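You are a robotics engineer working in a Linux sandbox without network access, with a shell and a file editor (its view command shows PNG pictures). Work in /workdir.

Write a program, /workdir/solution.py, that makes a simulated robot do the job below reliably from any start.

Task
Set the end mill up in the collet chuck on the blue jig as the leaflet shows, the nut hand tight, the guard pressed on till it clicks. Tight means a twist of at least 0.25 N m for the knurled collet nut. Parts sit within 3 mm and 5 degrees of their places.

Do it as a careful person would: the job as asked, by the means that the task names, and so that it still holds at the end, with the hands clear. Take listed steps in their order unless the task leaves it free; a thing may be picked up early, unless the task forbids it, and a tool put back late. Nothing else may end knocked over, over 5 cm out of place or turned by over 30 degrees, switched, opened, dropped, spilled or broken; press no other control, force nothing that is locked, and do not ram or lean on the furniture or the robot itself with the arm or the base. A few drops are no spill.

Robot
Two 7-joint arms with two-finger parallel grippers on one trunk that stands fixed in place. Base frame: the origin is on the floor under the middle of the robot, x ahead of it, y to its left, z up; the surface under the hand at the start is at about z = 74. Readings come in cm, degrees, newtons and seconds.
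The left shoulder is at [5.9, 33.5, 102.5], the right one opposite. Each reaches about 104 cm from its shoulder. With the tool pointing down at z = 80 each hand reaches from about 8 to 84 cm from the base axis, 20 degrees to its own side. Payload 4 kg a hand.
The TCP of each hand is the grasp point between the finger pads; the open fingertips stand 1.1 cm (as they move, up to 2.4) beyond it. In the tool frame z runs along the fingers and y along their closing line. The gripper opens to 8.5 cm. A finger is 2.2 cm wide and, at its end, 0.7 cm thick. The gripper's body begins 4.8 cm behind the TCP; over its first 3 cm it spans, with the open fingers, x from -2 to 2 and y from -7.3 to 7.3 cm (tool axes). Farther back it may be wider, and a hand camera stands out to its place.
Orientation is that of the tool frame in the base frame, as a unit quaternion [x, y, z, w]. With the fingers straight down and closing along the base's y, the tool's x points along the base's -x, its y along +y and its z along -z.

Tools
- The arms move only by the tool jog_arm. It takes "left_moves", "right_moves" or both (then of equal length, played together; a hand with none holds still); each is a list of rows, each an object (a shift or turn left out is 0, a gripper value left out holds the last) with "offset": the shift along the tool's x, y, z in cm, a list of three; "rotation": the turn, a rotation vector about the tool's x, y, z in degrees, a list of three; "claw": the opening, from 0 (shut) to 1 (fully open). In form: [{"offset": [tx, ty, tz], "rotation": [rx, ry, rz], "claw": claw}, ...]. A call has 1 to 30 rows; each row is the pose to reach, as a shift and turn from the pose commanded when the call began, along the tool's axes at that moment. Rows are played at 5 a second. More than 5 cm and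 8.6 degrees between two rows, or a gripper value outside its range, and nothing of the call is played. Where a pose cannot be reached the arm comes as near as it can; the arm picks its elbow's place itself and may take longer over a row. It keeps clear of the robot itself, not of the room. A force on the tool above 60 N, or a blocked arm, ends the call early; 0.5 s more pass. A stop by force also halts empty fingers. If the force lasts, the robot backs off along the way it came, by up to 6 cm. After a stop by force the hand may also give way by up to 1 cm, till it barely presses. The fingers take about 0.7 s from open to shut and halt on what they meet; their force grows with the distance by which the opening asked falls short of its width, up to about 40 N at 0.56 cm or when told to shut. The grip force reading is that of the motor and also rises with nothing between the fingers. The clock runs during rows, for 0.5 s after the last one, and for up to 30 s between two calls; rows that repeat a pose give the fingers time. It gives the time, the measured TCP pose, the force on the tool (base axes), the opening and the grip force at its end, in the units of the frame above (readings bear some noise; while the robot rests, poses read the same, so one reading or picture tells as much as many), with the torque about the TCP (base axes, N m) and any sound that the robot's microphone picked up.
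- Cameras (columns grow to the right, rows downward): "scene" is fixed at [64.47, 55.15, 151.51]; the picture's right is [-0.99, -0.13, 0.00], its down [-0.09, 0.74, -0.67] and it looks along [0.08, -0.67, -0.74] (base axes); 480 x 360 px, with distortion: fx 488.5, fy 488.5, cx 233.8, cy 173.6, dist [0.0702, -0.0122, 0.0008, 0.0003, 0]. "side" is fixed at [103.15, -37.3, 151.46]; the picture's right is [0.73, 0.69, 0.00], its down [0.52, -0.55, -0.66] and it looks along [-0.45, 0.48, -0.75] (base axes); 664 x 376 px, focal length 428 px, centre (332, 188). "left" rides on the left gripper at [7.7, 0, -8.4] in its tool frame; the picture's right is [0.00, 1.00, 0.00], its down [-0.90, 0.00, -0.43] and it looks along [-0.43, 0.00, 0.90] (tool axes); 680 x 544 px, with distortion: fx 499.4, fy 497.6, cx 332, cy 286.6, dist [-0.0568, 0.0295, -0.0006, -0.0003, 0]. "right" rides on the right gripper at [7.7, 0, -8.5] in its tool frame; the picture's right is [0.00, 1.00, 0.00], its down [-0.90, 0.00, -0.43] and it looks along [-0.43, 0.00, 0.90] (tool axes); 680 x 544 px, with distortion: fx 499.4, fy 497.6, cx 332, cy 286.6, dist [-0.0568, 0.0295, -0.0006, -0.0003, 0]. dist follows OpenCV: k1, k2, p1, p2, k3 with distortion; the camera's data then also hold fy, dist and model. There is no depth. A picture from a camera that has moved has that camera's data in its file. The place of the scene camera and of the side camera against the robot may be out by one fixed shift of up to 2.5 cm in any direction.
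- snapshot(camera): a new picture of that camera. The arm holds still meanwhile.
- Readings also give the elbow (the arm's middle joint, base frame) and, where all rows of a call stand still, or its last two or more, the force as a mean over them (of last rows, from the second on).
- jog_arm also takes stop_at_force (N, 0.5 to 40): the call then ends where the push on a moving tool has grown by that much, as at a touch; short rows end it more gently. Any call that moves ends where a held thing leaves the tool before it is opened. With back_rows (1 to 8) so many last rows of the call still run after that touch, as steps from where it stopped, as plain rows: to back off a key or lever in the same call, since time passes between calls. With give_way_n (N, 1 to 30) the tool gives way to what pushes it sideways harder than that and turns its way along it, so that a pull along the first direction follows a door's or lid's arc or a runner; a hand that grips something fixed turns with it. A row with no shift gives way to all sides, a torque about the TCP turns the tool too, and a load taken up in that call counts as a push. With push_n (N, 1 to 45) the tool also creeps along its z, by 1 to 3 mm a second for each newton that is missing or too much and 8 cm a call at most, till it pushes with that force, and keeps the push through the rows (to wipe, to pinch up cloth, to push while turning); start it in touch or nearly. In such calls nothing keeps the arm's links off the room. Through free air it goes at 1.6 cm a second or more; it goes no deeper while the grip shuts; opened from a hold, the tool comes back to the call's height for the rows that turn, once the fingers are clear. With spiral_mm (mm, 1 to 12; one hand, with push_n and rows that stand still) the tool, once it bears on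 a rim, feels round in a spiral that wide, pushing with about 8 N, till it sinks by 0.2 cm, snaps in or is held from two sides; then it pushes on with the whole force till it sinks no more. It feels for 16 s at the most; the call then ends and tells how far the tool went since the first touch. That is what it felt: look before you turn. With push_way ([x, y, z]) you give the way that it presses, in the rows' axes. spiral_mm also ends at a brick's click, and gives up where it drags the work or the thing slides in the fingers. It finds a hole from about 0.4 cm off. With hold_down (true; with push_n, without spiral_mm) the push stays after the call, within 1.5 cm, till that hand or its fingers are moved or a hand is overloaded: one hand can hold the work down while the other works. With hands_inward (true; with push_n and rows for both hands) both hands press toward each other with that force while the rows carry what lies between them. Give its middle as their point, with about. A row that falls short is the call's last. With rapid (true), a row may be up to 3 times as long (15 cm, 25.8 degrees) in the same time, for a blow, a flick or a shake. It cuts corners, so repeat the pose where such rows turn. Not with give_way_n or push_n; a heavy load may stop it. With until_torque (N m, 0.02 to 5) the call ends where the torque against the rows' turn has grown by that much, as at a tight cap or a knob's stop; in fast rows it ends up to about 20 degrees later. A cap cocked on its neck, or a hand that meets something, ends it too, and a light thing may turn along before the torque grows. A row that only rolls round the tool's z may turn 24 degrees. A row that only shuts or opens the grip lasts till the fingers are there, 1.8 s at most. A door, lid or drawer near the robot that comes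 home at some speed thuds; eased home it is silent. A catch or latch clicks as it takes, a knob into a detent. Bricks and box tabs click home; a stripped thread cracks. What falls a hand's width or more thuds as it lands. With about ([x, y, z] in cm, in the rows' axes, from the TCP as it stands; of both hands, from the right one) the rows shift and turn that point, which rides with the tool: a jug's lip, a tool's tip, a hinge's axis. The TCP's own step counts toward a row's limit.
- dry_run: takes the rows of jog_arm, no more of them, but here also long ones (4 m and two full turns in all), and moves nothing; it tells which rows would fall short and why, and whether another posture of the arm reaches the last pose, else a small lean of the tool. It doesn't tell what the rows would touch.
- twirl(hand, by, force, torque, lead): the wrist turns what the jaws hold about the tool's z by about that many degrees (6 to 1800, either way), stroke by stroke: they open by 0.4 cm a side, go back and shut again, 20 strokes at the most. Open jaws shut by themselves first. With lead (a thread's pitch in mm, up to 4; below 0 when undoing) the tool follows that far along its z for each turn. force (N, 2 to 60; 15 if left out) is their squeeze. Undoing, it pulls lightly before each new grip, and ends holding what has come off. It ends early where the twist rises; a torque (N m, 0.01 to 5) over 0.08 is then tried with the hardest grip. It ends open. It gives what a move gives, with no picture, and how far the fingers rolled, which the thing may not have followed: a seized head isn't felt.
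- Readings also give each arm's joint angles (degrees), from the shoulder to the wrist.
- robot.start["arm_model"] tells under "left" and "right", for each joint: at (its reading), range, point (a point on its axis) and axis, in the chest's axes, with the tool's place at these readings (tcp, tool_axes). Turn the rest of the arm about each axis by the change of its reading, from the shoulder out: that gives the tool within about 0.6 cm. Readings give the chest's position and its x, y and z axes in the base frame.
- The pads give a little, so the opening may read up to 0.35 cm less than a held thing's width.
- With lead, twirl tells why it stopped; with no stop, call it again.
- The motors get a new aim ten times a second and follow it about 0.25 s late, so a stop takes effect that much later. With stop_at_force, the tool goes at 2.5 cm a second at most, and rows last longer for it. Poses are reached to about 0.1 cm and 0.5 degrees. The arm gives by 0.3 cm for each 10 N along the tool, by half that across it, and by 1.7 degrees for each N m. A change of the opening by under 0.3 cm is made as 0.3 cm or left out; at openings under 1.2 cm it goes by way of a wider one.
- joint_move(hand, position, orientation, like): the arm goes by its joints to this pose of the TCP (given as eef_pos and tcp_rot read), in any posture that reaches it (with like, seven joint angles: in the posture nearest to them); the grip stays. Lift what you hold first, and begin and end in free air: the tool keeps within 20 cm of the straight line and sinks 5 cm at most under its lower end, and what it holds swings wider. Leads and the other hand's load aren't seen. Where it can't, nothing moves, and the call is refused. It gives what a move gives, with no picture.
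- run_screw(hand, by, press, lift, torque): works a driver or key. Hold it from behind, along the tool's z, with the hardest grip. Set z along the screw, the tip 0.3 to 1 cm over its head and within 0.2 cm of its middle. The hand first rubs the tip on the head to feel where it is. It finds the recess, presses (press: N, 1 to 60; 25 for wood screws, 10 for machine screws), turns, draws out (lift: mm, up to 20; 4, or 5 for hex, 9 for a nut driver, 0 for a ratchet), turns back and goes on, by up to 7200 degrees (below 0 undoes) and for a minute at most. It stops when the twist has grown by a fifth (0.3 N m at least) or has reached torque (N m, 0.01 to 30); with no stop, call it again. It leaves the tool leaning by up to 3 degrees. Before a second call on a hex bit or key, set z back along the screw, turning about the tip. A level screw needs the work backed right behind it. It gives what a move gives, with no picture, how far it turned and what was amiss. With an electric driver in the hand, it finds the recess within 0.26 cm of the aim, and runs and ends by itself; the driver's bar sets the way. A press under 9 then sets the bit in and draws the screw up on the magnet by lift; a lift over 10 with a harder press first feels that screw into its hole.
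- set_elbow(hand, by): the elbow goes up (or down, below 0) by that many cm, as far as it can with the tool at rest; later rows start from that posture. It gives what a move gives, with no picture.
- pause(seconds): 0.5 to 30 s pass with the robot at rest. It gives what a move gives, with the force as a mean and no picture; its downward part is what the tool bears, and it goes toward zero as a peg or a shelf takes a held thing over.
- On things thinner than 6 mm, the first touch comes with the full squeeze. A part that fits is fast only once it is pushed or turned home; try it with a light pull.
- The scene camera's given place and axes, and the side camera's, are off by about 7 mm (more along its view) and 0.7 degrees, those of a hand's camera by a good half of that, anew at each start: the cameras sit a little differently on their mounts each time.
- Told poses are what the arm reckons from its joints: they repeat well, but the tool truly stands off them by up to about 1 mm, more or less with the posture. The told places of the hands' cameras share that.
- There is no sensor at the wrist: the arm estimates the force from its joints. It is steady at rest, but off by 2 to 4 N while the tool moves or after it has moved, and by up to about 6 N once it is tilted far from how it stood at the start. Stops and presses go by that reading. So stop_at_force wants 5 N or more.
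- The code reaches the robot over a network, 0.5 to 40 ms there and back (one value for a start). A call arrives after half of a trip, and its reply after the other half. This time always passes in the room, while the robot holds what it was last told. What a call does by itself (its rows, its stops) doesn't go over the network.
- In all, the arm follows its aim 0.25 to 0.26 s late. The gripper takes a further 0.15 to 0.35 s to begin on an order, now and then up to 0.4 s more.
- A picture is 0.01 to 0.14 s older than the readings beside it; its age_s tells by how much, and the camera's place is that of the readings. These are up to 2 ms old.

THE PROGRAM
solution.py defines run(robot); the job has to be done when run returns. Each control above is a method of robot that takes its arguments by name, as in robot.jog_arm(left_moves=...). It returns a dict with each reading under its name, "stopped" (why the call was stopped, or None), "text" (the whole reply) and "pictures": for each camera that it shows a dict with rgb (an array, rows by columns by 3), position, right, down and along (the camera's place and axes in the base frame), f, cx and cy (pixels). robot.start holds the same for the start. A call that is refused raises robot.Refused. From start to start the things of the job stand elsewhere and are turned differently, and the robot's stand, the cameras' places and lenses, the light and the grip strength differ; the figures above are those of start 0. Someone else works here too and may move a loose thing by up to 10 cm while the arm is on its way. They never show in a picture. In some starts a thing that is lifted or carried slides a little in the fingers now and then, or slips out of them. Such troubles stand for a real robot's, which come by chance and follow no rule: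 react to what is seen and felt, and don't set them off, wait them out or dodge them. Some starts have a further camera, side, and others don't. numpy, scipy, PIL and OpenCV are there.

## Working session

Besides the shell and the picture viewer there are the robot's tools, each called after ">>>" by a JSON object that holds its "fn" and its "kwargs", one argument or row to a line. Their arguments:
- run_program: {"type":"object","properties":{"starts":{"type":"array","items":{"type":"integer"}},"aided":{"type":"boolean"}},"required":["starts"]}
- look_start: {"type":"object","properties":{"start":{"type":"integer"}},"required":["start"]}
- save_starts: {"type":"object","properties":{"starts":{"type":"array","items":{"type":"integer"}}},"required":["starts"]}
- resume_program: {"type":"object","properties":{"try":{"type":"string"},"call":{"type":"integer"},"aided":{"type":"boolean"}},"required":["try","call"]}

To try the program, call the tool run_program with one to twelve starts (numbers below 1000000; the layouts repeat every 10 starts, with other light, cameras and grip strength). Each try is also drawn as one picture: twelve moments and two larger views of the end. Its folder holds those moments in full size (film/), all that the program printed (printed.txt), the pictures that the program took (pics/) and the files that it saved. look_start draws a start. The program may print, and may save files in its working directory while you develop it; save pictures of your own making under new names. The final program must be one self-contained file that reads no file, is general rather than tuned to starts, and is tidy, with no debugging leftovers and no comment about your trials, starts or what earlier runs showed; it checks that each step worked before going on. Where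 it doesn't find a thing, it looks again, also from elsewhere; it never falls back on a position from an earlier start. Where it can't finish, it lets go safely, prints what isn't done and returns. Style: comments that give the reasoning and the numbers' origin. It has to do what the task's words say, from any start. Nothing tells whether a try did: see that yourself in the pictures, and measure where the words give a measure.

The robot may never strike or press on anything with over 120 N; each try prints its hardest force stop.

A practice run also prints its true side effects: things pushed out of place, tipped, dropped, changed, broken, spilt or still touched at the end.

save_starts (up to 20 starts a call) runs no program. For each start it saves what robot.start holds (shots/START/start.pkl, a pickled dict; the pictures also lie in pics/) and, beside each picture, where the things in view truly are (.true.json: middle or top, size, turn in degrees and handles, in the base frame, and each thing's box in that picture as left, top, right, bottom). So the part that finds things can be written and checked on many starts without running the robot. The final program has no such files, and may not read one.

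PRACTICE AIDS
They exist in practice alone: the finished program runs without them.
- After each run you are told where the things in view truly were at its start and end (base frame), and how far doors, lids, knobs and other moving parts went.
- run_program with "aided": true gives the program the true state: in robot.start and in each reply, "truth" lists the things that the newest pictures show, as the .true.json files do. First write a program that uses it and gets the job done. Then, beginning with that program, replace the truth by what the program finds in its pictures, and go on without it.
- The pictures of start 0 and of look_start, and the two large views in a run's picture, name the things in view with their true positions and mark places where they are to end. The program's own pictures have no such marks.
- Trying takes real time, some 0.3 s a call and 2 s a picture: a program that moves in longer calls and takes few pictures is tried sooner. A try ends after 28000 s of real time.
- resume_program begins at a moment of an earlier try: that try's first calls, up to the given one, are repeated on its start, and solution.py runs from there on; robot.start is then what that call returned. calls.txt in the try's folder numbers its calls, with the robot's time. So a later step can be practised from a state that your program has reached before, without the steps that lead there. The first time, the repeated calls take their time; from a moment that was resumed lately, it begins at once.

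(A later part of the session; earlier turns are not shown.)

```bash
cd /workdir; cat src/40_vision.py
```

```text
# --------------------------------------------------------------------------- seeing

class View:
    """One picture, freed of distortion, with its camera's pose and the hands that stand in it."""

    def __init__(self, picture, side, hands):
        self.lens = np.array([[picture["f"], 0, picture["cx"]],
                              [0, picture.get("fy", picture["f"]), picture["cy"]], [0, 0, 1.0]])
        rgb = np.asarray(picture["rgb"], np.float32)
        self.size = np.array(rgb.shape[1::-1])
        maps = cv2.initUndistortRectifyMap(self.lens, np.array(picture.get("dist", np.zeros(5)), float),
                                           None, self.lens, rgb.shape[1::-1], cv2.CV_32FC1)
        self.rgb = np.clip(cv2.remap(rgb, *maps, cv2.INTER_CUBIC, borderMode=cv2.BORDER_REPLICATE), 0, 255)
        axes = np.column_stack([picture["right"], picture["down"], picture["along"]])
        self.told = frame(picture["position"], Rotation.from_matrix(axes).as_matrix())
        self.pose, self.side = self.told, side
        # The camera's reading is finer than the tool's, so the own hand is placed from it.
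        self.hands = [Body(hands[0].shape, self.told @ inverse(CAMERA)), hands[1]]

        # Edges as the colour structure tensor: its trace is the squared contrast, and the complex
        # number (xx - yy) + 2i xy carries twice the edge's direction. Neither depends on which side
        # is the brighter one, which on shiny metal changes with the view.
        smooth = cv2.GaussianBlur(np.sqrt(self.rgb + 20), (0, 0), 1.0)
        dy, dx = np.gradient(smooth, axis=(0, 1))
        self.contrast = (dx * dx + dy * dy).sum(2)
        self.doubled = ((dx + 1j * dy) ** 2).sum(2).astype(np.complex64)
        # The median stands for the camera's grain and the wood's figure; an edge has to beat both.
        self.edginess = self.doubled / (self.contrast + 9 * np.median(self.contrast))

    def project(self, points, pose=None):
        """Pixels of points of the base frame, as complex numbers: column + i row."""
        local = apply(inverse(self.pose if pose is None else pose), points) @ self.lens.T
        return (local[..., 0] + 1j * local[..., 1]) / np.maximum(local[..., 2], 0.1)

    def point_at(self, pixels, height):
        """Where the rays through these pixels reach a height."""
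        pixels = np.asarray(pixels)
        rays = np.stack([pixels.real, pixels.imag, np.ones(pixels.shape)], -1)
        rays = rays @ (self.pose[:3, :3] @ np.linalg.inv(self.lens)).T
        return self.pose[:3, 3] + rays * ((height - self.pose[2, 3]) / rays[..., 2:])

    def contains(self, pixels, margin=4):
        return ((pixels.real > margin) & (pixels.real < self.size[0] - margin - 1)
                & (pixels.imag > margin) & (pixels.imag < self.size[1] - margin - 1))

    def outline(self, body, others):
        """The body's visible edge points (base frame), their normals and their lengths in the picture."""
        eye = self.pose[:3, 3]
        points, onward = body.shape.outline(apply(inverse(body.pose), eye))
        points, onward = apply(body.pose, points), onward @ body.pose[:3, :3].T
        seen = self.contains(self.project(points)) & (points[:, 2] > TABLE - 0.3)
        seen[seen] = ~hidden(points[seen], eye, [body, *others, *self.hands])
        points, onward = points[seen], onward[seen]
        along = self.project(points + onward / 2) - self.project(points - onward / 2)
        # Rings seen edge-on cover each other; a square of 3 pixels holds 5 pixels of outline at most.
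        _, square = np.unique(np.round(self.project(points) / 3), return_inverse=True)
        crowding = np.maximum(np.bincount(square, abs(along)) / 5, 1)[square]
        return points, 1j * along / (abs(along) + 1e-9), abs(along) / crowding

    def agreement(self, pixels, normals):
        """1 where a clear edge with that normal runs through the pixel, 0 on plain ground, -1 across an edge."""
        columns = np.clip(np.rint(pixels.real).astype(int), 0, self.size[0] - 1)
        rows = np.clip(np.rint(pixels.imag).astype(int), 0, self.size[1] - 1)
        return (self.edginess[rows, columns] * np.conj(normals) ** 2).real * self.contains(pixels, 1)

    def without(self, bodies):
        """A copy in which the hands, the outlines of these bodies and all that is tall of them are rubbed out."""
        coarse = np.add.outer(1j * np.arange(3, self.size[1], 6), np.arange(3, self.size[0], 6))
        known = hidden(self.point_at(coarse.ravel(), TABLE + 2.8), self.pose[:3, 3], self.hands + bodies)
        known = cv2.resize(known.reshape(coarse.shape).astype(np.uint8), tuple(self.size))
        for body in bodies:
            pixels = self.project(self.outline(body, bodies)[0])
            known[pixels.imag.astype(int), pixels.real.astype(int)] = 1
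        view = copy.copy(self)
        view.edginess = self.edginess * (cv2.dilate(known, np.ones((5, 5), np.uint8)) == 0)
        return view

    def matches(self, body, others, reach):
        """Pairs each outline point with the nearest clear edge within reach pixels along its normal."""
        points, normals, lengths = self.outline(body, others)
        offsets = steps(reach + 0.5, 0.5)
        probes = self.project(points)[:, None] + normals[:, None] * offsets
        where = [probes.imag, probes.real]
        strength = np.sqrt(np.maximum(0, map_coordinates(self.contrast, where, order=1) + (
            map_coordinates(self.doubled, where, order=1) * np.conj(normals[:, None]) ** 2).real))
        before, here, after = strength[:, :-2], strength[:, 1:-1], strength[:, 2:]
        merit = np.maximum(self.agreement(probes[:, 1:-1], normals[:, None]), 0) * (here >= before) * (here > after)
        best = np.arange(len(points)), (merit * np.exp(-(offsets[1:-1] / reach) ** 2)).argmax(1)
        peak = 0.25 * (before - after)[best] / np.minimum((before - 2 * here + after)[best], -1e-9)
        found = probes[:, 1:-1][best] + normals * np.clip(peak, -0.5, 0.5)
        return Matches(apply(inverse(body.pose), points), found, normals, merit[best] ** 2 * lengths / 3)


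class Matches(namedtuple("Matches", "points pixels normals weights")):
    def misses(self, view, pose, camera=None):
        """How many pixels the outline of a body at this pose lies off the edges found."""
        return ((view.project(apply(pose, self.points), camera) - self.pixels) * np.conj(self.normals)).real


def settle(misses, weights, change, stiffness):
    """Gauss-Newton on the misses, with a pull of the unknowns toward zero.

    Misses well over 0.7 px lose their weight (Cauchy), so a wrongly paired edge hardly counts.
    """
    nudges = 1e-3 * np.eye(len(change))
    off = misses(change)
    slopes = np.array([misses(change + nudge) - off for nudge in nudges]) * 1e3
    for softness in (4, 2, 1, 0.7, 0.7, 0.7):
        pull = slopes * weights / (1 + (off / softness) ** 2)
        change = change - np.linalg.solve(pull @ slopes.T + stiffness * np.eye(len(change)),
                                          pull @ off + stiffness * change)
        off = misses(change)
    return change


def scores(views, body, others, shifts=np.zeros((1, 3))):
    """The mean agreement along the body's outline in the views, for each shift of the body."""
    total, length = np.zeros(len(shifts)), 30.0     # the head start keeps scraps of outline from scoring
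    for view in views:
        points, normals, lengths = view.outline(body, others)
        total += view.agreement(view.project(points + shifts[:, None]), normals) @ lengths
        length += lengths.sum()
    return total / length


def search(views, shape, poses, shifts, others):
    """The best of the poses, each tried at all the shifts, and its score."""
    table = np.array([scores(views, Body(shape, pose), others, shifts) for pose in poses])
    which, shift = np.unravel_index(table.argmax(), table.shape)
    return shifted(poses[which], shifts[shift]), table.max()


def refine(views, body, others, slack, about=None):
    """Fits the body's pose to the edges next to its outline; gives the pose and its score.

    slack: how far the body may be expected to shift along and turn about three axes: those of
    the frame about, else those of the base frame through the body's origin.
    """
    start, slack = body.pose, np.array(slack, float)
    about = frame(start[:3, 3]) if about is None else about

    def posed(change):
        change = change * slack
        return about @ frame(change[:3], rotation(change[3:])) @ inverse(about) @ start

    change = np.zeros(6)
    for reach in (4, 3, 2):
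        pairs = [view.matches(Body(body.shape, posed(change)), others, reach) for view in views]
        change = settle(lambda x: np.concatenate([found.misses(view, posed(x)) for view, found in zip(views, pairs)]),
                        np.concatenate([found.weights for found in pairs]), change, 1)
    return posed(change), scores(views, Body(body.shape, posed(change)), others)[0]


def fit_on_table(views, body, others, reach=0.5):
    """The best fit of a thing that rests on the table, within reach of where it is thought to be."""
    middle = apply(body.pose, body.shape.middle)
    step = np.degrees(0.12 / body.shape.radius)
    poses = [turned(body.pose, turn * UP, middle) for turn in steps(2 * step, step)]
    pose, _ = search(views, body.shape, poses, grid((level(0), reach, 0.1), (level(90), reach, 0.1)), others)
    return refine(views, Body(body.shape, pose), others, [0.3, 0.3, 0.05, 0.01, 0.01, 3], frame(middle))


def sweep(view, shape, rest, period, others, count, place=(0, 0), reach=np.inf):
    """Looks over the table, or over what is within reach of a place, for a thing; gives the likeliest poses.

    rest is its pose on the table at the origin; period is the turn after which it looks the same.
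    Its outline from above is slid over a plan of the picture's edges, at each heading in turn.
    """
    points, onward = shape.outline(apply(inverse(rest), 200 * UP))
    points, onward = apply(rest, points), onward @ rest[:3, :3].T @ [1, 1j, 0]
    seen = ~hidden(points, 200 * UP, [Body(shape, rest)])
    height = np.median(points[seen, 2])
    seen &= abs(points[:, 2] - height) < 1.2            # edges at other heights shift with the view
    points, onward = points[seen] @ [1, 1j, 0], onward[seen]

    step = max(0.12, shape.radius / 35)
    plan = np.add.outer(1j * np.arange(-30, 30, step), np.arange(-27, 27, step)) + view.pose[:3, 3] @ [1, 1j, 0]
    pixels = view.project(np.stack([plan.real, plan.imag, np.full(plan.shape, height)], -1))
    along_y, along_x = np.gradient(pixels)
    blur = 0.4 * np.median(abs(along_x))
    edges = view.without(others).edginess
    edges = sum(factor * cv2.remap(cv2.GaussianBlur(half, (0, 0), blur), pixels.real.astype(np.float32),
                                   pixels.imag.astype(np.float32), cv2.INTER_LINEAR)
                for factor, half in ((1, edges.real), (1j, edges.imag)))
    slope = np.conj(np.sqrt(edges))                     # the edges' directions, from the picture into the plan
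    edges = abs(edges) * np.exp(2j * np.angle((slope * along_x).real + 1j * (slope * along_y).real))
    edges = (edges * (plan.real > TABLE_FRONT)).astype(np.complex64)

    half = int(abs(points).max() / step) + 2
    best, best_heading = np.zeros(plan.shape), np.zeros(plan.shape)
    for heading in np.arange(0, period, np.degrees(2 / half)):
        turn = np.exp(1j * np.radians(heading))
        cells = np.rint(points * turn / step) + half * (1 + 1j)
        stencil = np.zeros((2 * half + 1,) * 2, np.complex64)
        np.add.at(stencil, (cells.imag.astype(int), cells.real.astype(int)), (1j * turn * onward) ** 2 / (abs(onward) + 1e-9))
        stencil /= np.maximum(abs(stencil) / step, 1)   # rings seen edge-on cover each other; they count once
        total = cv2.filter2D(edges.real, -1, stencil.real) + cv2.filter2D(edges.imag, -1, stencil.imag)
        best_heading[total > best] = heading
        best = np.maximum(best, total)

    poses = []
    best[abs(plan - complex(*place)) > reach] = 0
    while len(poses) < count and best.any():
        cell = np.unravel_index(best.argmax(), best.shape)
        poses.append(frame((plan[cell].real, plan[cell].imag, 0), rotation(best_heading[cell] * UP)) @ rest)
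        best[abs(plan - plan[cell]) < 0.6 * shape.radius] = 0
    return poses


def credible(view, shape, fits, others):
    """The fits (pose, score) that can be true, the best first.

    A scrap at the picture's rim fits any corner, and two things can't be in one place, but for
    an end that dips into one of the block's holes.
    """
    def possible(skin):
        return (view.contains(view.project(skin)).mean() > 0.85 and skin[:, 2].min() > TABLE - 0.35
                and (distances(skin, others) < -0.25).mean() < 0.15
                and distances((skin.min(0) + skin.max(0))[None] / 2, others)[0] > 0.2)

    return sorted((fit for fit in fits if possible(apply(fit[0], shape.skin))), key=lambda fit: -fit[1])


def distinct(shape, fits):
    """The fits, the best first, without those that only echo a better one close by."""
    kept = []
    for pose, score in sorted(fits, key=lambda fit: -fit[1]):
        middle = apply(pose, shape.middle)
        if all(np.linalg.norm(middle - apply(other, shape.middle)) > 0.7 * shape.radius for other, _ in kept):
            kept.append((pose, score))
    return kept


def resting(shape, tilt):
    """The pose of a shape on the table, its middle over the origin and its axis tilted from upright toward x."""
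    axes = rotation([0, tilt, 0])
    return frame(np.r_[-(axes @ shape.middle)[:2], TABLE - (shape.skin @ axes[2]).min()], axes)


def flipped(shape, pose):
    """The pose with the ends changed round."""
    return turned(pose, 180 * pose[:3, 1], apply(pose, shape.middle))


def respin(view, shape, pose, others, reach=90):
    """The holder's pose, turned about its axis so that its slots fit; the other parts are round.

    The view has to be from above: from the side, a shift of 0.1 cm looks like a turn of 3 degrees.
    """
    if shape is not HOLDER:
        return pose
    spun, _ = search([view], shape, [pose @ frame(axes=rotation(spin * UP)) for spin in steps(reach, 2)], grid(), others)
    spun, _ = refine([view], Body(shape, spun), others, [0.1, 0.1, 0.02, 0.01, 0.01, 3], spun)
    return pose @ frame(axes=rotation(turn_of(pose[:3, :3].T @ spun[:3, :3]) * UP))


def fit_standing(views, shape, place, reach, others):
    """The fits within reach of a place of a part that stands on either end: on the table, a plate or the block."""
    feet = grid((level(0), reach, 0.15), (level(90), reach, 0.15)) + np.r_[place, TABLE]
    for height in (0.8, 1.08, 2.6):                 # felt for a little under their tops, which are known to 0.15 cm
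        feet[distances(feet * (1, 1, 0) + (TABLE + 0.85 * height) * UP, others) < 0, 2] = TABLE + height
    feet = feet[distances(feet + UP, others) > 0.4] - np.r_[place, TABLE]
    if not len(feet):
        return []
    bare = [view.without(others) for view in views]
    poses = [search(bare, shape, [shifted(resting(shape, tilt), np.r_[place, 0])], feet, [])[0] for tilt in (0, 180)]
    return [fit_on_table(views, Body(shape, pose), others, 0.1) for pose in poses]


def fit_propped(views, shape, poses, shifts, others):
    """The best fit of a part that leans on something: coarsely among the poses and shifts, then finely."""
    pose, _ = search(views, shape, poses, shifts, others)
    step = np.degrees(0.12 / shape.radius)
    poses = [turned(pose, turn, apply(pose, shape.middle)) for turn in grid(*((axis, 2 * step, step) for axis in pose[:3, :2].T))]
    pose, _ = search(views, shape, poses, grid(*((axis, 0.3, 0.1) for axis in np.eye(3))), others)
    pose, score = refine(views, Body(shape, respin(views[0], shape, pose, others)), others,
                         [0.2, 0.2, 0.2, 3, 3, 3], frame(apply(pose, shape.middle)))
    return pose, score - 0.04                       # with more freedom to fit, it has to fit better


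def fit_lying(views, shape, pose, others):
    """The fits of a part that shows at this pose in the first view: flat on the table, or on or against something."""
    pose, score = fit_on_table([views[0].without(others)], Body(shape, pose), [])
    if score < 0.2:                                 # no better than bare wood
        return []
    fits = [fit_on_table(views, Body(shape, respin(views[0], shape, pose, others)), others, 0.2)]
    if distances(apply(pose, shape.skin), others).min() < 1.5:
        middle = apply(pose, shape.middle)
        ray, side = unit(views[0].pose[:3, 3] - middle), unit(np.cross(UP, pose[:3, 2]))
        poses = [shifted(turned(pose, tilt * side, middle), 3.6 * ray) for tilt in steps(45, 5)]
        shifts = grid((ray, 1.8, 0.2), (np.cross(side, UP), shape.radius / 4, 0.2), (side, 0.2, 0.1)) - 1.8 * ray
        pose, score = fit_propped(views, shape, poses, shifts, others)
        if distances(apply(pose, shape.skin), others).min() < 0.35:
            fits.append((pose, score))
    return fits


def fit_cocked(views, shape, pose, pivot, others):
    """The best fit of a part that has caught aslant; upright it would be at pose, and it leans about pivot (its own z)."""
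    leans = [lean for lean in grid((level(0), 56, 8), (level(90), 56, 8)) if np.linalg.norm(lean) < 62]
    return fit_propped(views, shape, [turned(pose, lean, apply(pose, pivot * UP)) for lean in leans],
                       grid(*((axis, 0.8, 0.2) for axis in np.eye(3))), others)


def spot(views, shape, lying, place, reach, others):
    """The fits of a loose part near a place, however it has come to rest. The first view is from above."""
    fits = fit_standing(views, shape, place, reach, others)
    for pose in sweep(views[0], shape, resting(shape, lying), 180 if lying == 90 else 360, others, 9, place, 1.5 * reach):
        fits += fit_lying(views, shape, pose, others)
    return credible(views[0], shape, fits, others)


def flutes(views, pose):
    """How strongly the upper third of a mill at this pose is banded across.

    Its flutes give 0.1 to 0.5, as the light falls; its shank or a straight edge gives about 0.03.
    """
    bands, lengths = [], []
    for view in views:
        pixels = view.project(apply(pose, np.outer(np.linspace(-3, -0.3, 40), UP)))
        along = pixels[-1] - pixels[0]
        square, slanting = (view.agreement(pixels, along / abs(along) * turn) for turn in (1, 1j ** 0.5))
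        bands.append(np.median(square + np.hypot(square, slanting)) / 2)
        lengths.append(abs(along))
    return np.average(bands, weights=lengths)


def register(view, body, others):
    """Shifts the view, with its hand, till a body whose pose is known lies on its edges in it.

    That takes out what the arm reckons wrongly in this posture, some 0.1 cm.
    """
    start, change = view.pose, np.zeros(3)
    for reach in (4, 2):
        found = view.matches(body, others, reach)
        change = settle(lambda x: found.misses(view, body.pose, shifted(start, 0.1 * x)), found.weights, change, 2)
        view.pose = shifted(start, 0.1 * change)
    view.hands[0] = Body(view.hands[0].shape, shifted(view.hands[0].pose, 0.1 * change))
    return view


def calibrate(views, jig):
    """Fits the jig's pose and each camera's seat on its hand to views that show the jig.

    A camera sits off its told place by the same amount in all views. Its own fingers, close by,
    give its place; the jig, which stands still while it is seen from all sides, gives its aim.
    Returns the jig's pose and the seats by side.
    """
    sides = sorted({view.side for view in views})
    # The unknowns in units of their spread: the jig's place and heading; per camera 0.5 cm and
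    # 0.5 degrees; per view 0.06 cm for what the arm reckons wrongly in that posture.
    spread = np.r_[1, 1, 0.3, 3, np.full(6 * len(sides), 0.5), np.full(3 * len(views), 0.06)]

    def unpack(change):
        placing, seats, errors = np.split(change * spread, [4, 4 + 6 * len(sides)])
        mounts = {side: frame(shift, rotation(turn)) for side, (shift, turn) in zip(sides, seats.reshape(-1, 2, 3))}
        return shifted(turned(jig, placing[3] * UP, jig[:3, 3]), placing[:3]), mounts, errors.reshape(-1, 3)

    def misses(change):
        pose, mounts, errors = unpack(change)
        return np.concatenate([found.misses(view, seen, view.told @ mounts[view.side])
                               for view, error, pair in zip(views, errors, pairs)
                               for found, seen in zip(pair, (shifted(pose, -error), view.hands[0].pose))])

    def shift_to(view, body, reach, step):
        """How far from its pose, within reach cm, the body shows in the view; and its score there."""
        right, down, along = view.pose[:3, :3].T
        poses = [shifted(body.pose, depth * along) for depth in steps(reach, 3 * step)]
        pose, score = search([view], body.shape, poses, grid((right, reach, step), (down, reach, step)), [])
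        return pose[:3, 3] - body.pose[:3, 3], score

    change = np.zeros(len(spread))
    for number, side in enumerate(sides):
        tries = [(view, *shift_to(view, view.hands[0], 1.3, 0.05)) for view in views if view.side == side]
        view, shift, _ = max(tries, key=lambda found: found[2])
        change[4 + 6 * number:][:3] = -shift @ view.pose[:3, :3] / 0.5
    for reach in (1.8, 0.2, 0):
        pose, mounts, errors = unpack(change)
        pairs = []
        for view, error in zip(views, errors):
            view.pose = view.told @ mounts[view.side]
            seen = shifted(pose, -error)
            seen = shifted(seen, shift_to(view, Body(JIG, seen), reach, 0.1)[0])
            pairs.append([view.matches(body, [], 3) for body in (Body(JIG, seen), view.hands[0])])
        change = settle(misses, np.concatenate([found.weights for pair in pairs for found in pair]), change, 2)
    pose, mounts, errors = unpack(change)
    for view, error in zip(views, errors):
        view.pose = shifted(view.told @ mounts[view.side], error)
    return pose, mounts
```

```bash
cd /workdir; cat src/50_arm.py
```

```text
# --------------------------------------------------------------------------- the arms

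OPEN = 8.5
WALL = 50                       # an elbow that is 52 cm out to the side meets the wall at the table's end
ELBOW_OUT = 44                  # so postures keep it within this


def viewpoint(target, distance, axes):
    """The tool pose with these axes at which the hand's camera looks at target from that distance."""
    return frame(target - axes @ apply(CAMERA, (0, 0, distance)), axes)


class Arm:
    def __init__(self, rig, side):
        self.rig, self.side = rig, side
        self.outward = 1 if side == "left" else -1      # the sign of y on this arm's side
        self.mount = np.eye(4)                          # how the camera sits off its told place
        model = rig.reading["arm_model"][side]
        points = np.array(model["point"], float)
        self.shoulder = points[1] + rig.reading["chest position"]
        self.limits = np.array(model["range"], float)
        self.signs = np.array([-self.outward, 1, self.outward, 1, self.outward, 1, self.outward])
        self.upper, self.fore, self.hand = np.linalg.norm(
            np.diff([points[1], points[3], points[5], model["tcp"]], axis=0), axis=1)

    def read(self, name):
        return np.array(self.rig.reading[f"{self.side}_{name}"], float)

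    @property
    def pose(self):
        return frame(self.read("eef_pos"), Rotation.from_quat(self.read("tcp_rot")).as_matrix())

    @property
    def gap(self):
        return float(self.read("finger_gap"))

    @property
    def body(self):
        return Body(hand_shape(round(self.gap, 2)), self.pose)

    @property
    def other(self):
        return self.rig.right if self is self.rig.left else self.rig.left

    def postures(self, pose):
        """Sets of joint angles that reach a tool pose, and how awkward each is (inf: not to be taken).

        With all joints at zero the arm points straight up, the tool's x backward, and the axes are
        z y z y z y z; the arms' angles are mirror images. So shoulder and wrist are Euler angles,
        and the elbow is free on a circle about the line between them. The wrist stays bent the
        way it is at the start: turning it over swings the tool wide.
        """
        wrist = pose[:3, 3] - self.hand * pose[:3, 2] - self.shoulder
        span = np.linalg.norm(wrist)
        cosine = (span ** 2 - self.upper ** 2 - self.fore ** 2) / (2 * self.upper * self.fore)
        if abs(cosine) > 0.96:                          # all but stretched, or folded
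            return np.full((1, 7), np.nan), np.full(1, np.inf)
        bend, way = np.degrees(np.arccos(cosine)), wrist / span
        along = (span ** 2 + self.upper ** 2 - self.fore ** 2) / (2 * span)
        swivel = np.arange(-10, 100, 5.0)               # from elbow on top to elbow out at the side
        top = unit(UP - way[2] * way) * np.sqrt(self.upper ** 2 - along ** 2)
        elbows = along * way + Rotation.from_rotvec(np.outer(-self.outward * swivel, way), degrees=True).apply(top)
        z, y = unit(elbows), unit(np.cross(elbows, wrist))
        upper = Rotation.from_matrix(np.stack([np.cross(y, z), y, z], -1))
        hand = (upper * Rotation.from_euler("y", bend, degrees=True)).inv() * Rotation.from_matrix(
            pose[:3, :3] * [-1, -1, 1])
        angles = self.signs * np.c_[upper.as_euler("ZYZ", degrees=True), np.full(len(swivel), bend),
                                    hand.as_euler("ZYZ", degrees=True)]
        room = np.minimum(angles - self.limits[:, 0], self.limits[:, 1] - angles).min(1)
        sideways = self.outward * (elbows[:, 1] + self.shoulder[1])
        cost = (((swivel - 30) / 30) ** 2 + (angles[:, 4] / 120) ** 2
                + (np.maximum(35 - angles[:, 5], 0) / 12) ** 2      # a straight wrist jams
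                + (max(32 - bend, 0) / 8) ** 2                      # a straight elbow leaves no reach to spare
                + (np.maximum(30 - room, 0) / 12) ** 2)
        cost[(room < 6) | (sideways > ELBOW_OUT) | (sideways < 20)] = np.inf
        return angles, cost

    def strain(self, pose):
        return self.postures(pose)[1].min()

    def reached(self, joints):
        """The tool pose at these joint angles, within about a cm."""
        angles = joints * self.signs
        upper = Rotation.from_euler("ZYZ", angles[:3], degrees=True).as_matrix()
        fore = upper @ rotation([0, angles[3], 0])
        hand = fore @ Rotation.from_euler("ZYZ", angles[4:], degrees=True).as_matrix()
        return frame(self.shoulder + self.upper * upper[:, 2] + self.fore * fore[:, 2] + self.hand * hand[:, 2],
                     hand * [-1, -1, 1])

    def route(self, start, goal, joints, skin, obstacles, straight):
        """The lowest clear way up from start, across, and down to goal, or None.

        Across is a straight line or else an even turn of all joints. Gives the two upper corners
        and the joints at the second.
        """
        shares = np.linspace(0, 1, 15)
        for height in np.arange(min(start[2, 3], goal[2, 3]), TABLE + 42, 1.5):
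            first, last = (shifted(end, max(height - end[2, 3], 0) * UP) for end in (start, goal))
            angles, _ = self.postures(first)
            leaving = angles[abs(angles - joints).sum(1).argmin()] if height > start[2, 3] else joints
            angles, cost = self.postures(last)
            # The elbow stays about where it is on the way down, so its place has to suit the goal too.
            cost = cost + (abs(angles - leaving).max(1) / 100) ** 2 + np.minimum(self.postures(goal)[1], 30)
            if not np.isfinite(cost).any():
                continue
            arriving = angles[cost.argmin()]
            way = [between(first, last, share) for share in shares]
            if not straight:
                direct, way = way, [self.reached(leaving + share * (arriving - leaving)) for share in shares]
                # joint_move refuses ways that sink 5 cm or stray 20 cm.
                if (min(pose[2, 3] for pose in way) < min(first[2, 3], last[2, 3]) - 3.5
                        or max(apart(*pair)[0] for pair in zip(way, direct)) > 17):
                    continue
            if distances(np.vstack([apply(pose, skin) for pose in way]), obstacles).min() > (1.5 if straight else 4):
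                return first, last, arriving
        return None

    def ways(self, goal, skin, obstacles, loaded):
        """The clear ways to a pose, the simplest first; each is a list of legs (stop, straight, route)."""
        def through(stops, straight):
            pose, joints, legs = self.pose, self.read("joint angles"), []
            for stop in stops:
                route = self.route(pose, stop, joints, skin, obstacles, straight)
                if route is None:
                    return
                pose, joints = stop, route[2]
                legs.append((stop, straight, route))
            yield legs

        # Jogs go straight but let the elbow drift, so they serve for carrying and for short ways.
        distance, angle = apart(self.pose, goal)
        if angle < 70 and loaded or angle < 15 and distance < 12:
            yield from through([goal], True)
        # Large turns of the hand are made at a hub: high up and near the shoulder.
        hub = np.array([56, 22 * self.outward, TABLE + 36])
        over, under = (frame(hub, tool_axes(-15 * self.outward, 20, under)) for under in (False, True))
        for before, after in (([], []), ([frame(hub, self.pose[:3, :3])], [frame(hub, goal[:3, :3])])):
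            for stops in ([], [over], [under], [over, under], [under, over]):
                yield from through([*before, *stops, *after, goal], False)
        yield from through([goal], True)

    def travel(self, goal, obstacles, load=None):
        """Takes the hand, with a load (a Body in the tool frame), over the obstacles to a pose; tells whether it got there."""
        skin = hand_shape(round(self.gap, 1)).skin
        if load is not None:
            skin = np.vstack([skin, apply(load.pose, load.shape.skin)])
        for legs in self.ways(goal, skin, obstacles, load is not None):
            with contextlib.suppress(Trouble):                  # refused: then it is the next way
                return all(self.follow(*leg) for leg in legs) and apart(self.pose, goal)[0] < 0.6
        return False

    def follow(self, stop, straight, route):
        first, last, joints = route
        if not self.arrive(first):
            return False
        if straight:
            return self.arrive(last) and self.arrive(stop)
        reply = self.rig.call("joint_move", hand=self.side, position=last[:3, 3].tolist(), like=joints.tolist(),
                              orientation=Rotation.from_matrix(last[:3, :3]).as_quat().tolist())
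        return not reply["stopped"] and self.arrive(stop)

    def arrive(self, pose):
        """Goes straight to a pose unless it is there already; tells whether it got there."""
        distance, angle = apart(self.pose, pose)
        return distance < 0.25 and angle < 1.5 or not self.move(pose)["stopped"]

    def play(self, poses, **options):
        """One jog through absolute poses."""
        rows = [{"offset": step[:3, 3].tolist(), "rotation": turn_of(step[:3, :3]).tolist()}
                for step in inverse(self.pose) @ np.array(poses)]
        return self.rig.call("jog_arm", **{f"{self.side}_moves": rows}, **options)

    def leeway(self):
        """How much farther out the elbow may go; where that is little, it is first drawn in."""
        if self.outward * self.read("elbow")[1] > ELBOW_OUT + 1:
            with contextlib.suppress(Trouble):
                self.rig.call("set_elbow", hand=self.side, by=3)
        return max(WALL - self.outward * self.read("elbow")[1], 3)

    def move(self, pose, step=3.0, **options):
        """Goes straight to a pose in rows of step cm; gives the reply of the last call."""
        while True:
            leeway = self.leeway()
            distance, angle = apart(self.pose, pose)
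            count = int(max(distance / step, angle / 7)) + 1
            # In a jog the elbow may drift by as much as the wrist goes, so a long way is taken in stretches.
            rows = min(count, 30, int(np.ceil(count * leeway / (distance + self.hand * np.radians(angle) + 0.01))))
            poses = [between(self.pose, pose, (row + 1) / count) for row in range(rows)]
            reply = self.play(poses, **options)
            distance, angle = apart(self.pose, poses[-1])
            if rows == count or reply["stopped"] or distance > 1 or angle > 3:
                return reply

    def open(self, gap):
        return self.rig.call("jog_arm", **{f"{self.side}_moves": [{"claw": float(np.clip(gap / OPEN, 0, 1))}] * 3})

    def clear_view(self):
        """Opens the jaws, which otherwise stand in the camera's way."""
        if self.gap < OPEN - 0.3:
            self.open(OPEN)

    def look(self):
        picture = self.rig.robot.snapshot(camera=self.side)["pictures"][self.side]
        view = View(picture, self.side, [self.body, self.other.body])
        view.pose = view.told @ self.mount
        return view


class Rig:
    """The robot with its latest readings."""

    def __init__(self, robot):
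        self.robot, self.reading = robot, robot.start
        self.arms = self.left, self.right = Arm(self, "left"), Arm(self, "right")
        self.clicks = 0                                 # how many the microphone has picked up

    def call(self, name, **arguments):
        try:
            self.reading = getattr(self.robot, name)(**arguments)
        except self.robot.Refused as refusal:
            raise Trouble(f"{name} was refused ({refusal})") from refusal
        self.clicks += bool(re.search("heard.*(snap|click)", self.reading["text"]))
        if "outside" in (self.reading["stopped"] or ""):
            raise Trouble("an arm has met something in the room")
        return self.reading
```

```bash
cd /workdir; sed -n 1,370p src/60_job.py
```

```text
# --------------------------------------------------------------------------- the job

# least: the score that it beats where it is, and falls short of where it isn't; width: what the
# jaws close on; reach: how far below its top the fingers may come, so that they stay clear of its
# rack and of the chuck; lying: its tilt when it lies on the table; seat and mouth: how high over
# the jig's foot its top is when in place, and the top of what it has to find (keys, holder, collet,
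# mill); rack and slot: where it is kept, and its top's place there.
Part = namedtuple("Part", "name shape least length width reach lying seat mouth rack slot")
PARTS = [Part("holder", HOLDER, 0.36, 12.3, 3.0, 2.65, 76, 14.0, 9.8, "stand", (0, 0, 14.0)),
         Part("collet", COLLET, 0.45, 3.8, 2.0, 1.55, 90, 15.0, 14.0, "block", (-6, 0, 5.2)),
         Part("mill", MILL, 0.24, 8.9, 1.0, 3.75, 90, 20.1, 15.0, "block", (0, 0, 9.3)),
         Part("nut", NUT, 0.45, 2.6, 4.2, 2.25, 90, 15.85, 20.1, None, None),
         Part("guard", GUARD, 0.42, 3.6, 1.8, 1.9, 90, 20.55, 20.1, "block", (6, 0, 5.0))]
# What stands on the table at the start: its origin's height, and the turn after which it looks the same.
STANDING = [("jig", JIG, 0, 180), ("stand", STAND, 0, 90), ("block", BLOCK, 0, 180), ("nut", NUT, 2.6, 1)]

# Whatever stands on the table, seen or not, is no higher than the holder in its stand.
CLUTTER = Body(Shape([Box((45, -60, 0), (95, 60, 14))]), frame(TABLE * UP))
# Places to look down on; a picture takes in about 45 x 30 cm of the table.
LOOKOUTS = [(67, 14), (67, -14), (57, 0), (78, 0), (58, 32), (58, -32), (78, 30), (78, -30), (87, 24), (87, -24)]
SEEN = 0.6                      # the jig, a rack and the nut score 0.7 to 0.95, anything else 0.5 at most
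PLAY = 1.8                      # the jaws come down this much wider than the part
TOUCH = 8                       # a force that tells of a touch: twice the error of the estimate
HOME = 0.45                     # a part that is down reads up to this much short: the arm backs off after a touch
# The angle between the fingers and the part's downward axis, whether the camera is on the side of
# its foot, and what that way of holding it counts against a plan. The arms don't reach the jig
# with the fingers straight down; the flat angles are for parts that lie.
STYLES = [(25, False, 0), (18, False, 1), (35, False, 2), (50, False, 4), (65, False, 0), (65, True, 2),
          (78, False, 0), (78, True, 2), (90, False, 1), (90, True, 3), (102, False, 5)]

Load = namedtuple("Load", "arm part held origin")   # held: its pose in the tool frame; origin: the tool pose that took it
Plan = namedtuple("Plan", "cost arm grip goal")     # grip: the tool pose at the part; goal: the part's pose after


def note(*words):    # DEV
    pass    # DEV
# DEV
# DEV
def pads(part):
    """The middle of the pads' ends in the tool frame, when they hold the part."""
    return UP * (finger_reach(part.width) - 1.07)


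def hover(part, seat):
    """The part's pose over its seat, with its foot 2 cm over the mouth."""
    return shifted(seat, (part.mouth + 2 + part.length - part.seat) * UP)


def grip_on(part, heading, tilt, under=False, depth=None):
    """The tool pose, in the part's frame, that has its axis through the middle of the pads, at a depth below its top."""
    axes = tool_axes(heading, tilt, under)
    depth = part.reach - abs(axes[2]) @ (1.1, 0, 1.07) if depth is None else depth
    return frame(-depth * UP - axes @ pads(part), axes)


class Job:
    def __init__(self, robot):
        self.rig = Rig(robot)
        self.things = {}                # bodies by name, where they were last seen
        self.last_seen = {}             # poses by name: where to look first for what has gone missing
        self.racked = {part.name for part in PARTS}     # the parts that stand where they are kept
        self.placed = []                # the parts that sit in the chuck
        self.laid = Counter()           # how often each has been laid down to be taken afresh
        self.shunned = []               # tool poses that have not worked out
        self.futile = []                # the places at which a part has been sought since one was last held
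        self.load = None
        self.calibrated = self.tight = self.clicked = False

    def others(self, *names):
        return [body for name, body in self.things.items() if name not in names]

    def forget(self, name):
        if name in self.things:
            self.last_seen[name] = self.things.pop(name).pose

    # ----------------------------------------------------------------------- getting about

    def go(self, arm, pose, make_room=True):
        """Travels to a pose over all that is on the table; an idle other hand makes room."""
        def travel():
            load = Body(self.load.part.shape, self.load.held) if self.load and self.load.arm is arm else None
            return arm.travel(pose, [CLUTTER, arm.other.body] + [self.things[name] for name in self.placed], load)

        distance, angle = apart(arm.pose, pose)
        if distance < 0.3 and angle < 1.5:
            return
        taken = distances(apply(pose, arm.body.shape.skin), [arm.other.body]).min() < 4
        if not taken and travel():
            return
        self.check_hold()
        if make_room and not (self.load and self.load.arm is arm.other):
            self.park(arm.other)
            if travel():
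                return
            self.check_hold()
        self.shunned.append(pose)
        raise Trouble(f"the {arm.side} arm does not get to {np.round(pose[:3, 3])}")

    def carry(self, pose):
        """Takes what is held to a pose."""
        self.go(self.load.arm, pose @ inverse(self.load.held))
        self.check_hold()

    def park(self, arm):
        self.go(arm, frame((58, 27 * arm.outward, TABLE + 28), tool_axes(-10 * arm.outward, 25)), make_room=False)

    def look_from(self, arm, pose):
        self.go(arm, pose)
        arm.clear_view()
        return arm.look()

    def post(self, arm):
        """The pose from which a hand watches the chuck from its side, almost level and across the other's view."""
        return viewpoint(self.things["jig"].pose[:3, 3] + 17 * UP, 25, tool_axes(-58 * arm.outward, 50, True))

    def watch(self, arm):
        self.go(arm, self.post(arm))
        arm.clear_view()

    # ----------------------------------------------------------------------- finding

    def survey(self, place):
        """Looks straight down on a place of the table; gives the view."""
        arm = self.rig.left if place[1] > 0 else self.rig.right
        view = self.look_from(arm, viewpoint(np.r_[place, TABLE], 37, tool_axes(-10 * arm.outward, 28)))
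        self.take_stock(view)
        return view

    def slant_views(self, target, count):
        """Views down on a point at 45 degrees, from sides that are easy to reach, open and well apart."""
        around, options, views = circle(target[2], 1.5, 0.5, target[:2])[0], [], []
        for arm, heading in itertools.product(self.rig.arms, range(0, 360, 20)):
            pose = viewpoint(target, 30, tool_axes(heading, 20, True))
            cost = arm.strain(pose) + max(-arm.outward * target[1], 0)
            if np.isfinite(cost) and distances(apply(pose, hand_shape(OPEN).skin), self.others()).min() > 2:
                cost += 20 * hidden(around, (pose @ CAMERA)[:3, 3], self.others()).mean()
                options.append((cost, heading, arm, pose))
        options.sort(key=lambda option: option[0])
        while options and len(views) < count:
            _, heading, arm, pose = options.pop(0)
            with contextlib.suppress(Trouble):      # then it is the next best side
                views.append(self.look_from(arm, pose))
                options = [option for option in options if 50 < abs(wrap(option[1] - heading)) < 130]
        return views

    def take_stock(self, view):
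        """Notes the racks and the nut where they show in a view, and the jig if it is not known yet."""
        for name, shape, height, period in STANDING["jig" in self.things:None if "nut" in self.racked else -1]:
            others = self.others(name, *self.stock(name))
            fits = [fit_on_table([view], Body(shape, pose), others)
                    for pose in sweep(view, shape, frame((TABLE + height) * UP), period, others, 3)]
            for pose, score in credible(view, shape, fits, others)[:1]:
                note(name, "surveyed", score, pose)
                # Nobody moves a thing by over 10 cm; what looks like it farther off is something else.
                if score > SEEN and (name not in self.things or apart(pose, self.things[name].pose)[0] < 13):
                    self.set_standing(name, Body(shape, self.right_way_round(view, pose) if name == "block" else pose))

    def right_way_round(self, view, block):
        """The block looks the same from both ends: it lies as it last did or, at first, with the orange guard at its end."""
        ways = [block, turned(block, 180 * UP, block[:3, 3])]
        if "block" in self.last_seen:
            return min(ways, key=lambda way: apart(way, self.last_seen["block"])[1])
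        ends = [view.project(apply(way, (6, 0, 4.5))) for way in ways]
        redness = [np.divide(*cv2.getRectSubPix(view.rgb, (9, 9), (end.real, end.imag)).mean((0, 1))[:2]) for end in ends]
        return ways[int(np.argmax(redness))]

    def stock(self, rack):
        return [part.name for part in PARTS if part.rack == rack and part.name in self.racked]

    def set_standing(self, name, body):
        """Notes where a thing stands; the parts in a rack go with it."""
        for part in PARTS:
            if part.rack == name and part.name in self.racked:
                axes = self.things[part.name].pose[:3, :3] if part.name in self.things else np.eye(3)
                self.things[part.name] = Body(part.shape, frame(apply(body.pose, part.slot), axes))
        self.things[name], self.last_seen[name] = body, body.pose

    def get_bearings(self):
        """Finds the jig, and measures it and the hands' cameras against each other."""
        for number, place in enumerate(LOOKOUTS):
            self.survey(place)
            if number > 0 and "jig" in self.things:
                break
        else:
            raise Trouble("the jig is not to be seen")
        jig, views = self.things["jig"].pose, []
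        for arm in self.rig.arms:
            # Near and far, steep and flat, and with the camera both ways up, so that its errors show.
            for distance, heading, tilt, under in ((20, 30, 25, False), (26, 0, 45, False), (24, 85, 25, True)):
                axes = tool_axes(-heading * arm.outward, tilt, under)
                views.append(self.look_from(arm, viewpoint(jig[:3, 3] + 7 * UP, distance, axes)))
            views.append(self.look_from(arm, self.post(arm)))
        jig, mounts = calibrate(views, jig)
        fits = [scores([view], Body(JIG, jig), [])[0] for view in views]
        note("calibrated", np.array(fits), jig, *[np.r_[m[:3, 3], turn_of(m[:3, :3])] for m in mounts.values()])
        if np.median(fits) < SEEN:
            del self.things["jig"]
            raise Trouble("the cameras do not agree on where the jig is")
        self.things["jig"], self.calibrated = Body(JIG, jig), True
        for arm in self.rig.arms:
            arm.mount = mounts[arm.side]

    def fit(self, views, part, pose, reach, rise=(0, 0)):
        """An upright part's best fit within reach of a pose sideways and within rise (lowest, highest) of its height."""
        others = self.others(part.name)
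        shifts = grid((level(0), reach, 0.1), (level(90), reach, 0.1), (UP, (rise[1] - rise[0]) / 2, 0.1))
        pose, _ = search(views, part.shape, [pose], shifts + np.mean(rise) * UP, others)
        lean = 0.3 if len(views) == 1 else 2        # one view tells little of height and lean
        return refine(views, Body(part.shape, respin(views[0], part.shape, pose, others)), others,
                      [0.2, 0.2, lean / 8, lean, lean, 3], frame(apply(pose, part.shape.middle)))

    def measure(self, view, part, reach):
        """Measures the part anew in a close view, by way of its rack if it is in one."""
        name = part.rack if part.name in self.racked and part.rack else part.name
        shape = self.things[name].shape
        pose, score = fit_on_table([view], self.things[name], self.others(name), reach)
        note(name, "measured", score, pose)
        if score < (0.8 * SEEN if part.name in self.racked else 0.6 * part.least):
            for gone in [name] + self.stock(name):
                self.forget(gone)
            raise Trouble(f"the {name} is no longer where it was")
        self.set_standing(name, Body(shape, pose))
        if name == part.rack:
            pose, score = self.fit([view], part, self.things[part.name].pose, 0.1)
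            note(part.name, "measured", score, pose)
            self.things[part.name] = Body(part.shape, pose)

    def candidates(self, views, part, place, reach):
        """The fits (pose, score) of a part near a place, the best first: loose, or back in its rack."""
        fits = spot(views, part.shape, part.lying, place, reach, self.others())
        if part.rack in self.things:
            slot = frame(apply(self.things[part.rack].pose, part.slot))
            if np.linalg.norm(slot[:2, 3] - place) < 2 * reach:
                fits += [self.fit(views, part, slot, 0.2),      # in its hole, or with its foot in the hole's mouth
                         fit_cocked(views, part.shape, shifted(slot, UP), -part.length, self.others())]
        fits = distinct(part.shape, fits)
        if part.name == "mill":
            # Any straight edge fits half its outline, and either end fits alike: its flutes tell,
            # unless it stands, which it does on its shank.
            ways = [max((pose, flipped(MILL, pose)), key=lambda way: flutes(views, way) + (way[2, 2] > 0.75))
                    for pose, _ in fits]
            fits = [(way, 0.6 * score * min(flutes(views, way) / 0.1, 1) ** 2) for way, (_, score) in zip(ways, fits)]
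        # What the hand has gone for in vain may only look like the part.
        fits = [(pose, score * 0.85 ** sum(np.linalg.norm(apply(pose, part.shape.middle) - at) < 2 for at in self.futile))
                for pose, score in fits]
        fits.sort(key=lambda fit: -fit[1])
        for pose, score in fits[:3]:    # DEV
            note(part.name, "candidate", score, apply(pose, part.shape.middle), pose[:3, 2])
        return fits

    def examine(self, part, point):
        """Looks closely from three sides at what may be the part; gives the best fit there (pose, score)."""
        views = [self.survey(point[:2])] + self.slant_views(point, 2)
        pose, score = (self.candidates(views, part, point[:2], 2) or [(frame(point), 0)])[0]
        ways = [pose, flipped(part.shape, pose)]
        if part.name == "collet":
            pose = max(ways, key=lambda way: way[2, 2])
        elif part.name in ("nut", "guard"):         # their ends differ only in the holes
            pose, _ = max((fit_on_table(views, Body(part.shape, way), self.others(), 0.2) for way in ways),
                          key=lambda fit: fit[1])
        return pose, score

    def locate(self, part):
        """Looks for the part, first where it went missing and then all over the table."""
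        places = np.array(LOOKOUTS, float)
        if part.name in self.last_seen:
            last = self.last_seen[part.name][:2, 3]
            if np.linalg.norm(last - self.things["jig"].pose[:2, 3]) < 4:
                self.inspect(self.rig.right, part)
            places = [np.clip(last, (56, -40), (78, 40)), *sorted(places, key=lambda at: np.linalg.norm(at - last))]
        best, merit, examined = None, 0, []
        # Shiny metal mirrors the wood and may score poorly: the longer nothing better turns up, the less is asked.
        for place, enough in zip(places, np.linspace(1.15, 0.75, len(places)) * part.least):
            if part.name in self.things:
                return
            view = self.survey(place)
            if part.name in self.racked:
                continue
            views = [view] + self.slant_views(np.r_[place, TABLE + 2], 1)
            for pose, score in self.candidates(views, part, place, 12)[:3]:
                point = apply(pose, part.shape.middle)
                if merit < enough and score > 0.7 * part.least and all(np.linalg.norm(point - seen) > 2 for seen in examined):
                    examined.append(point)
                    with contextlib.suppress(Trouble):          # out of reach: then it is not worth knowing
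                        best, merit = max((best, merit), self.examine(part, point), key=lambda fit: fit[1])
            if merit > enough:
                self.things[part.name] = Body(part.shape, best)
                if part.rack in self.things and apart(frame(apply(self.things[part.rack].pose, part.slot)), best)[0] < 0.5:
                    self.racked.add(part.name)
                note(part.name, "found", merit, best, apply(best, part.shape.middle), part.name in self.racked)
        if part.name not in self.things:
            self.racked.discard(part.name)          # the next search is for the part by itself
            raise Trouble(f"the {part.name} is not to be seen")

    # ----------------------------------------------------------------------- planning

    def seat(self, part):
        """The part's pose in the chuck. Tapers and bores keep all parts on the jig's axis."""
        return shifted(self.things["jig"].pose, part.seat * UP)

    def awkwardness(self, arm, part, tool, watched=False, shut=False):
        """Hard postures and little room on the way down to a tool pose; inf where it can't be done."""
        cost = arm.strain(tool)
        if np.isfinite(cost):
            carrying = max(10, TABLE + 20 + part.length * (not shut) - tool[2, 3])
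            cost += arm.strain(shifted(tool, carrying * UP)) + (wrap(heading_of(tool[:3, 2]) + 25 * arm.outward) / 70) ** 2
            cost += sum(6 for pose in self.shunned if apart(pose, tool)[1] < 25 and np.linalg.norm((pose - tool)[:2, 3]) < 3)
            skin = hand_shape(0 if shut else part.width + PLAY).skin
            points = np.vstack([apply(shifted(tool, rise * UP), skin) for rise in (0, 2, 5, 9, 14, 19)])
            rooms = [distances(points, [body]).min() for body in self.others(part.name)]
            if watched:
                rooms.append(distances(points, [Body(hand_shape(OPEN), self.post(arm.other))]).min() - 4)
            cost += sum(2 / room if room > 0.1 else np.inf for room in rooms)
        return cost

    def grips(self, part, pose, styles):
        """The ways to take a part at a pose: their cost, the arm, the tool pose, and the heading and style on the part."""
        skin = np.vstack([hand_shape(part.width).skin, hand_shape(part.width + PLAY).skin])
        lowest = heading_of(-pose[2, :3]) if abs(pose[2, 2]) < 0.99 else 0      # the side it lies on
        for (tilt, under, cost, *depth), turn in itertools.product(styles, range(0, 360, 10)):
            grip = pose @ grip_on(part, lowest + turn, tilt, under, *depth)
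            # The hand must not be too flat, nor the jaws so far from level that one passes over the part.
            if grip[2, 2] > -0.67 or abs(grip[2, 1]) > 0.11 * part.width:
                continue
            short = max(TABLE + 0.15 - apply(grip, skin)[:, 2].min(), 0)        # the table keeps the fingers this much higher
            grip = shifted(grip, short * UP)
            for arm in self.rig.arms:
                across = max(-arm.outward * pose[1, 3], 0)
                if across < 12 and short < 1.2:
                    total = cost + self.awkwardness(arm, part, grip) + (short / 0.3) ** 2 + (grip[2, 1] / 0.2) ** 2 + across
                    if np.isfinite(total):
                        yield total, arm, grip, lowest + turn, tilt, under

    def seatings(self, part, heading=0):
        """The turns about the chuck's axis at which the part may be set in: what each counts, its angle and the pose."""
        # The holder's slots have to face the keys; failing that it is stood on them and taken afresh.
        keyed, seat = part.name == "holder", self.seat(part)
        for cost, spin in [(30 * keyed, bearing - heading) for bearing in range(0, 360, 10)] + [(0, 90), (0, 270)] * keyed:
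            yield cost, spin, seat @ frame(axes=rotation(spin * UP))

    def plans_to_seat(self, part, pose):
        @functools.lru_cache(maxsize=None)
        def at_seat(arm, heading, tilt, under):
            return self.awkwardness(arm, part, shifted(self.seat(part), 0.7 * UP) @ grip_on(part, heading, tilt, under), True)

        for cost, arm, grip, heading, tilt, under in self.grips(part, pose, STYLES):
            for extra, spin, goal in self.seatings(part, heading):
                yield Plan(cost + extra + at_seat(arm, round(heading + spin) % 360, tilt, under), arm, grip, goal)

    def plans_to_lay(self, part, pose):
        """For a part on its head, or one that lies badly: it is laid down in the open, to be taken afresh."""
        detour = 12 + 50 * self.laid[part.name]     # doing so again is a last resort
        depths = [1.5] if part.name == "holder" else {1.0, part.length / 2, part.length - 1.0}
        styles = itertools.product((45, 65, 90, 115, 135), (False, True), [0], depths)
        for cost, arm, grip, heading, _, _ in sorted(self.grips(part, pose, styles), key=lambda way: way[0])[:8]:
            near = np.array([57, 16 * arm.outward, TABLE + 1])
            spots = near + grid((level(0), 2, 2), (level(90), 16, 2))
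            merit = np.minimum(distances(spots, self.others(part.name)), 10) - 0.1 * np.linalg.norm(spots - near, axis=1)
            for bearing in range(0, 360, 30):
                goal = (frame(spots[merit.argmax()] * (1, 1, 0), rotation(bearing * UP)) @ resting(part.shape, part.lying)
                        @ frame(axes=rotation(-heading * UP)))
                # With its top toward the robot it is easiest to take.
                there = self.awkwardness(arm, part, goal @ inverse(pose) @ grip) + (wrap(bearing - 180) / 90) ** 2
                yield Plan(detour + cost + there, arm, grip, goal)

    def plan(self, part):
        """The easiest way to take the part and set it in, or to lay it down better; None if there is no way."""
        pose = self.things[part.name].pose
        ways = [pose]
```

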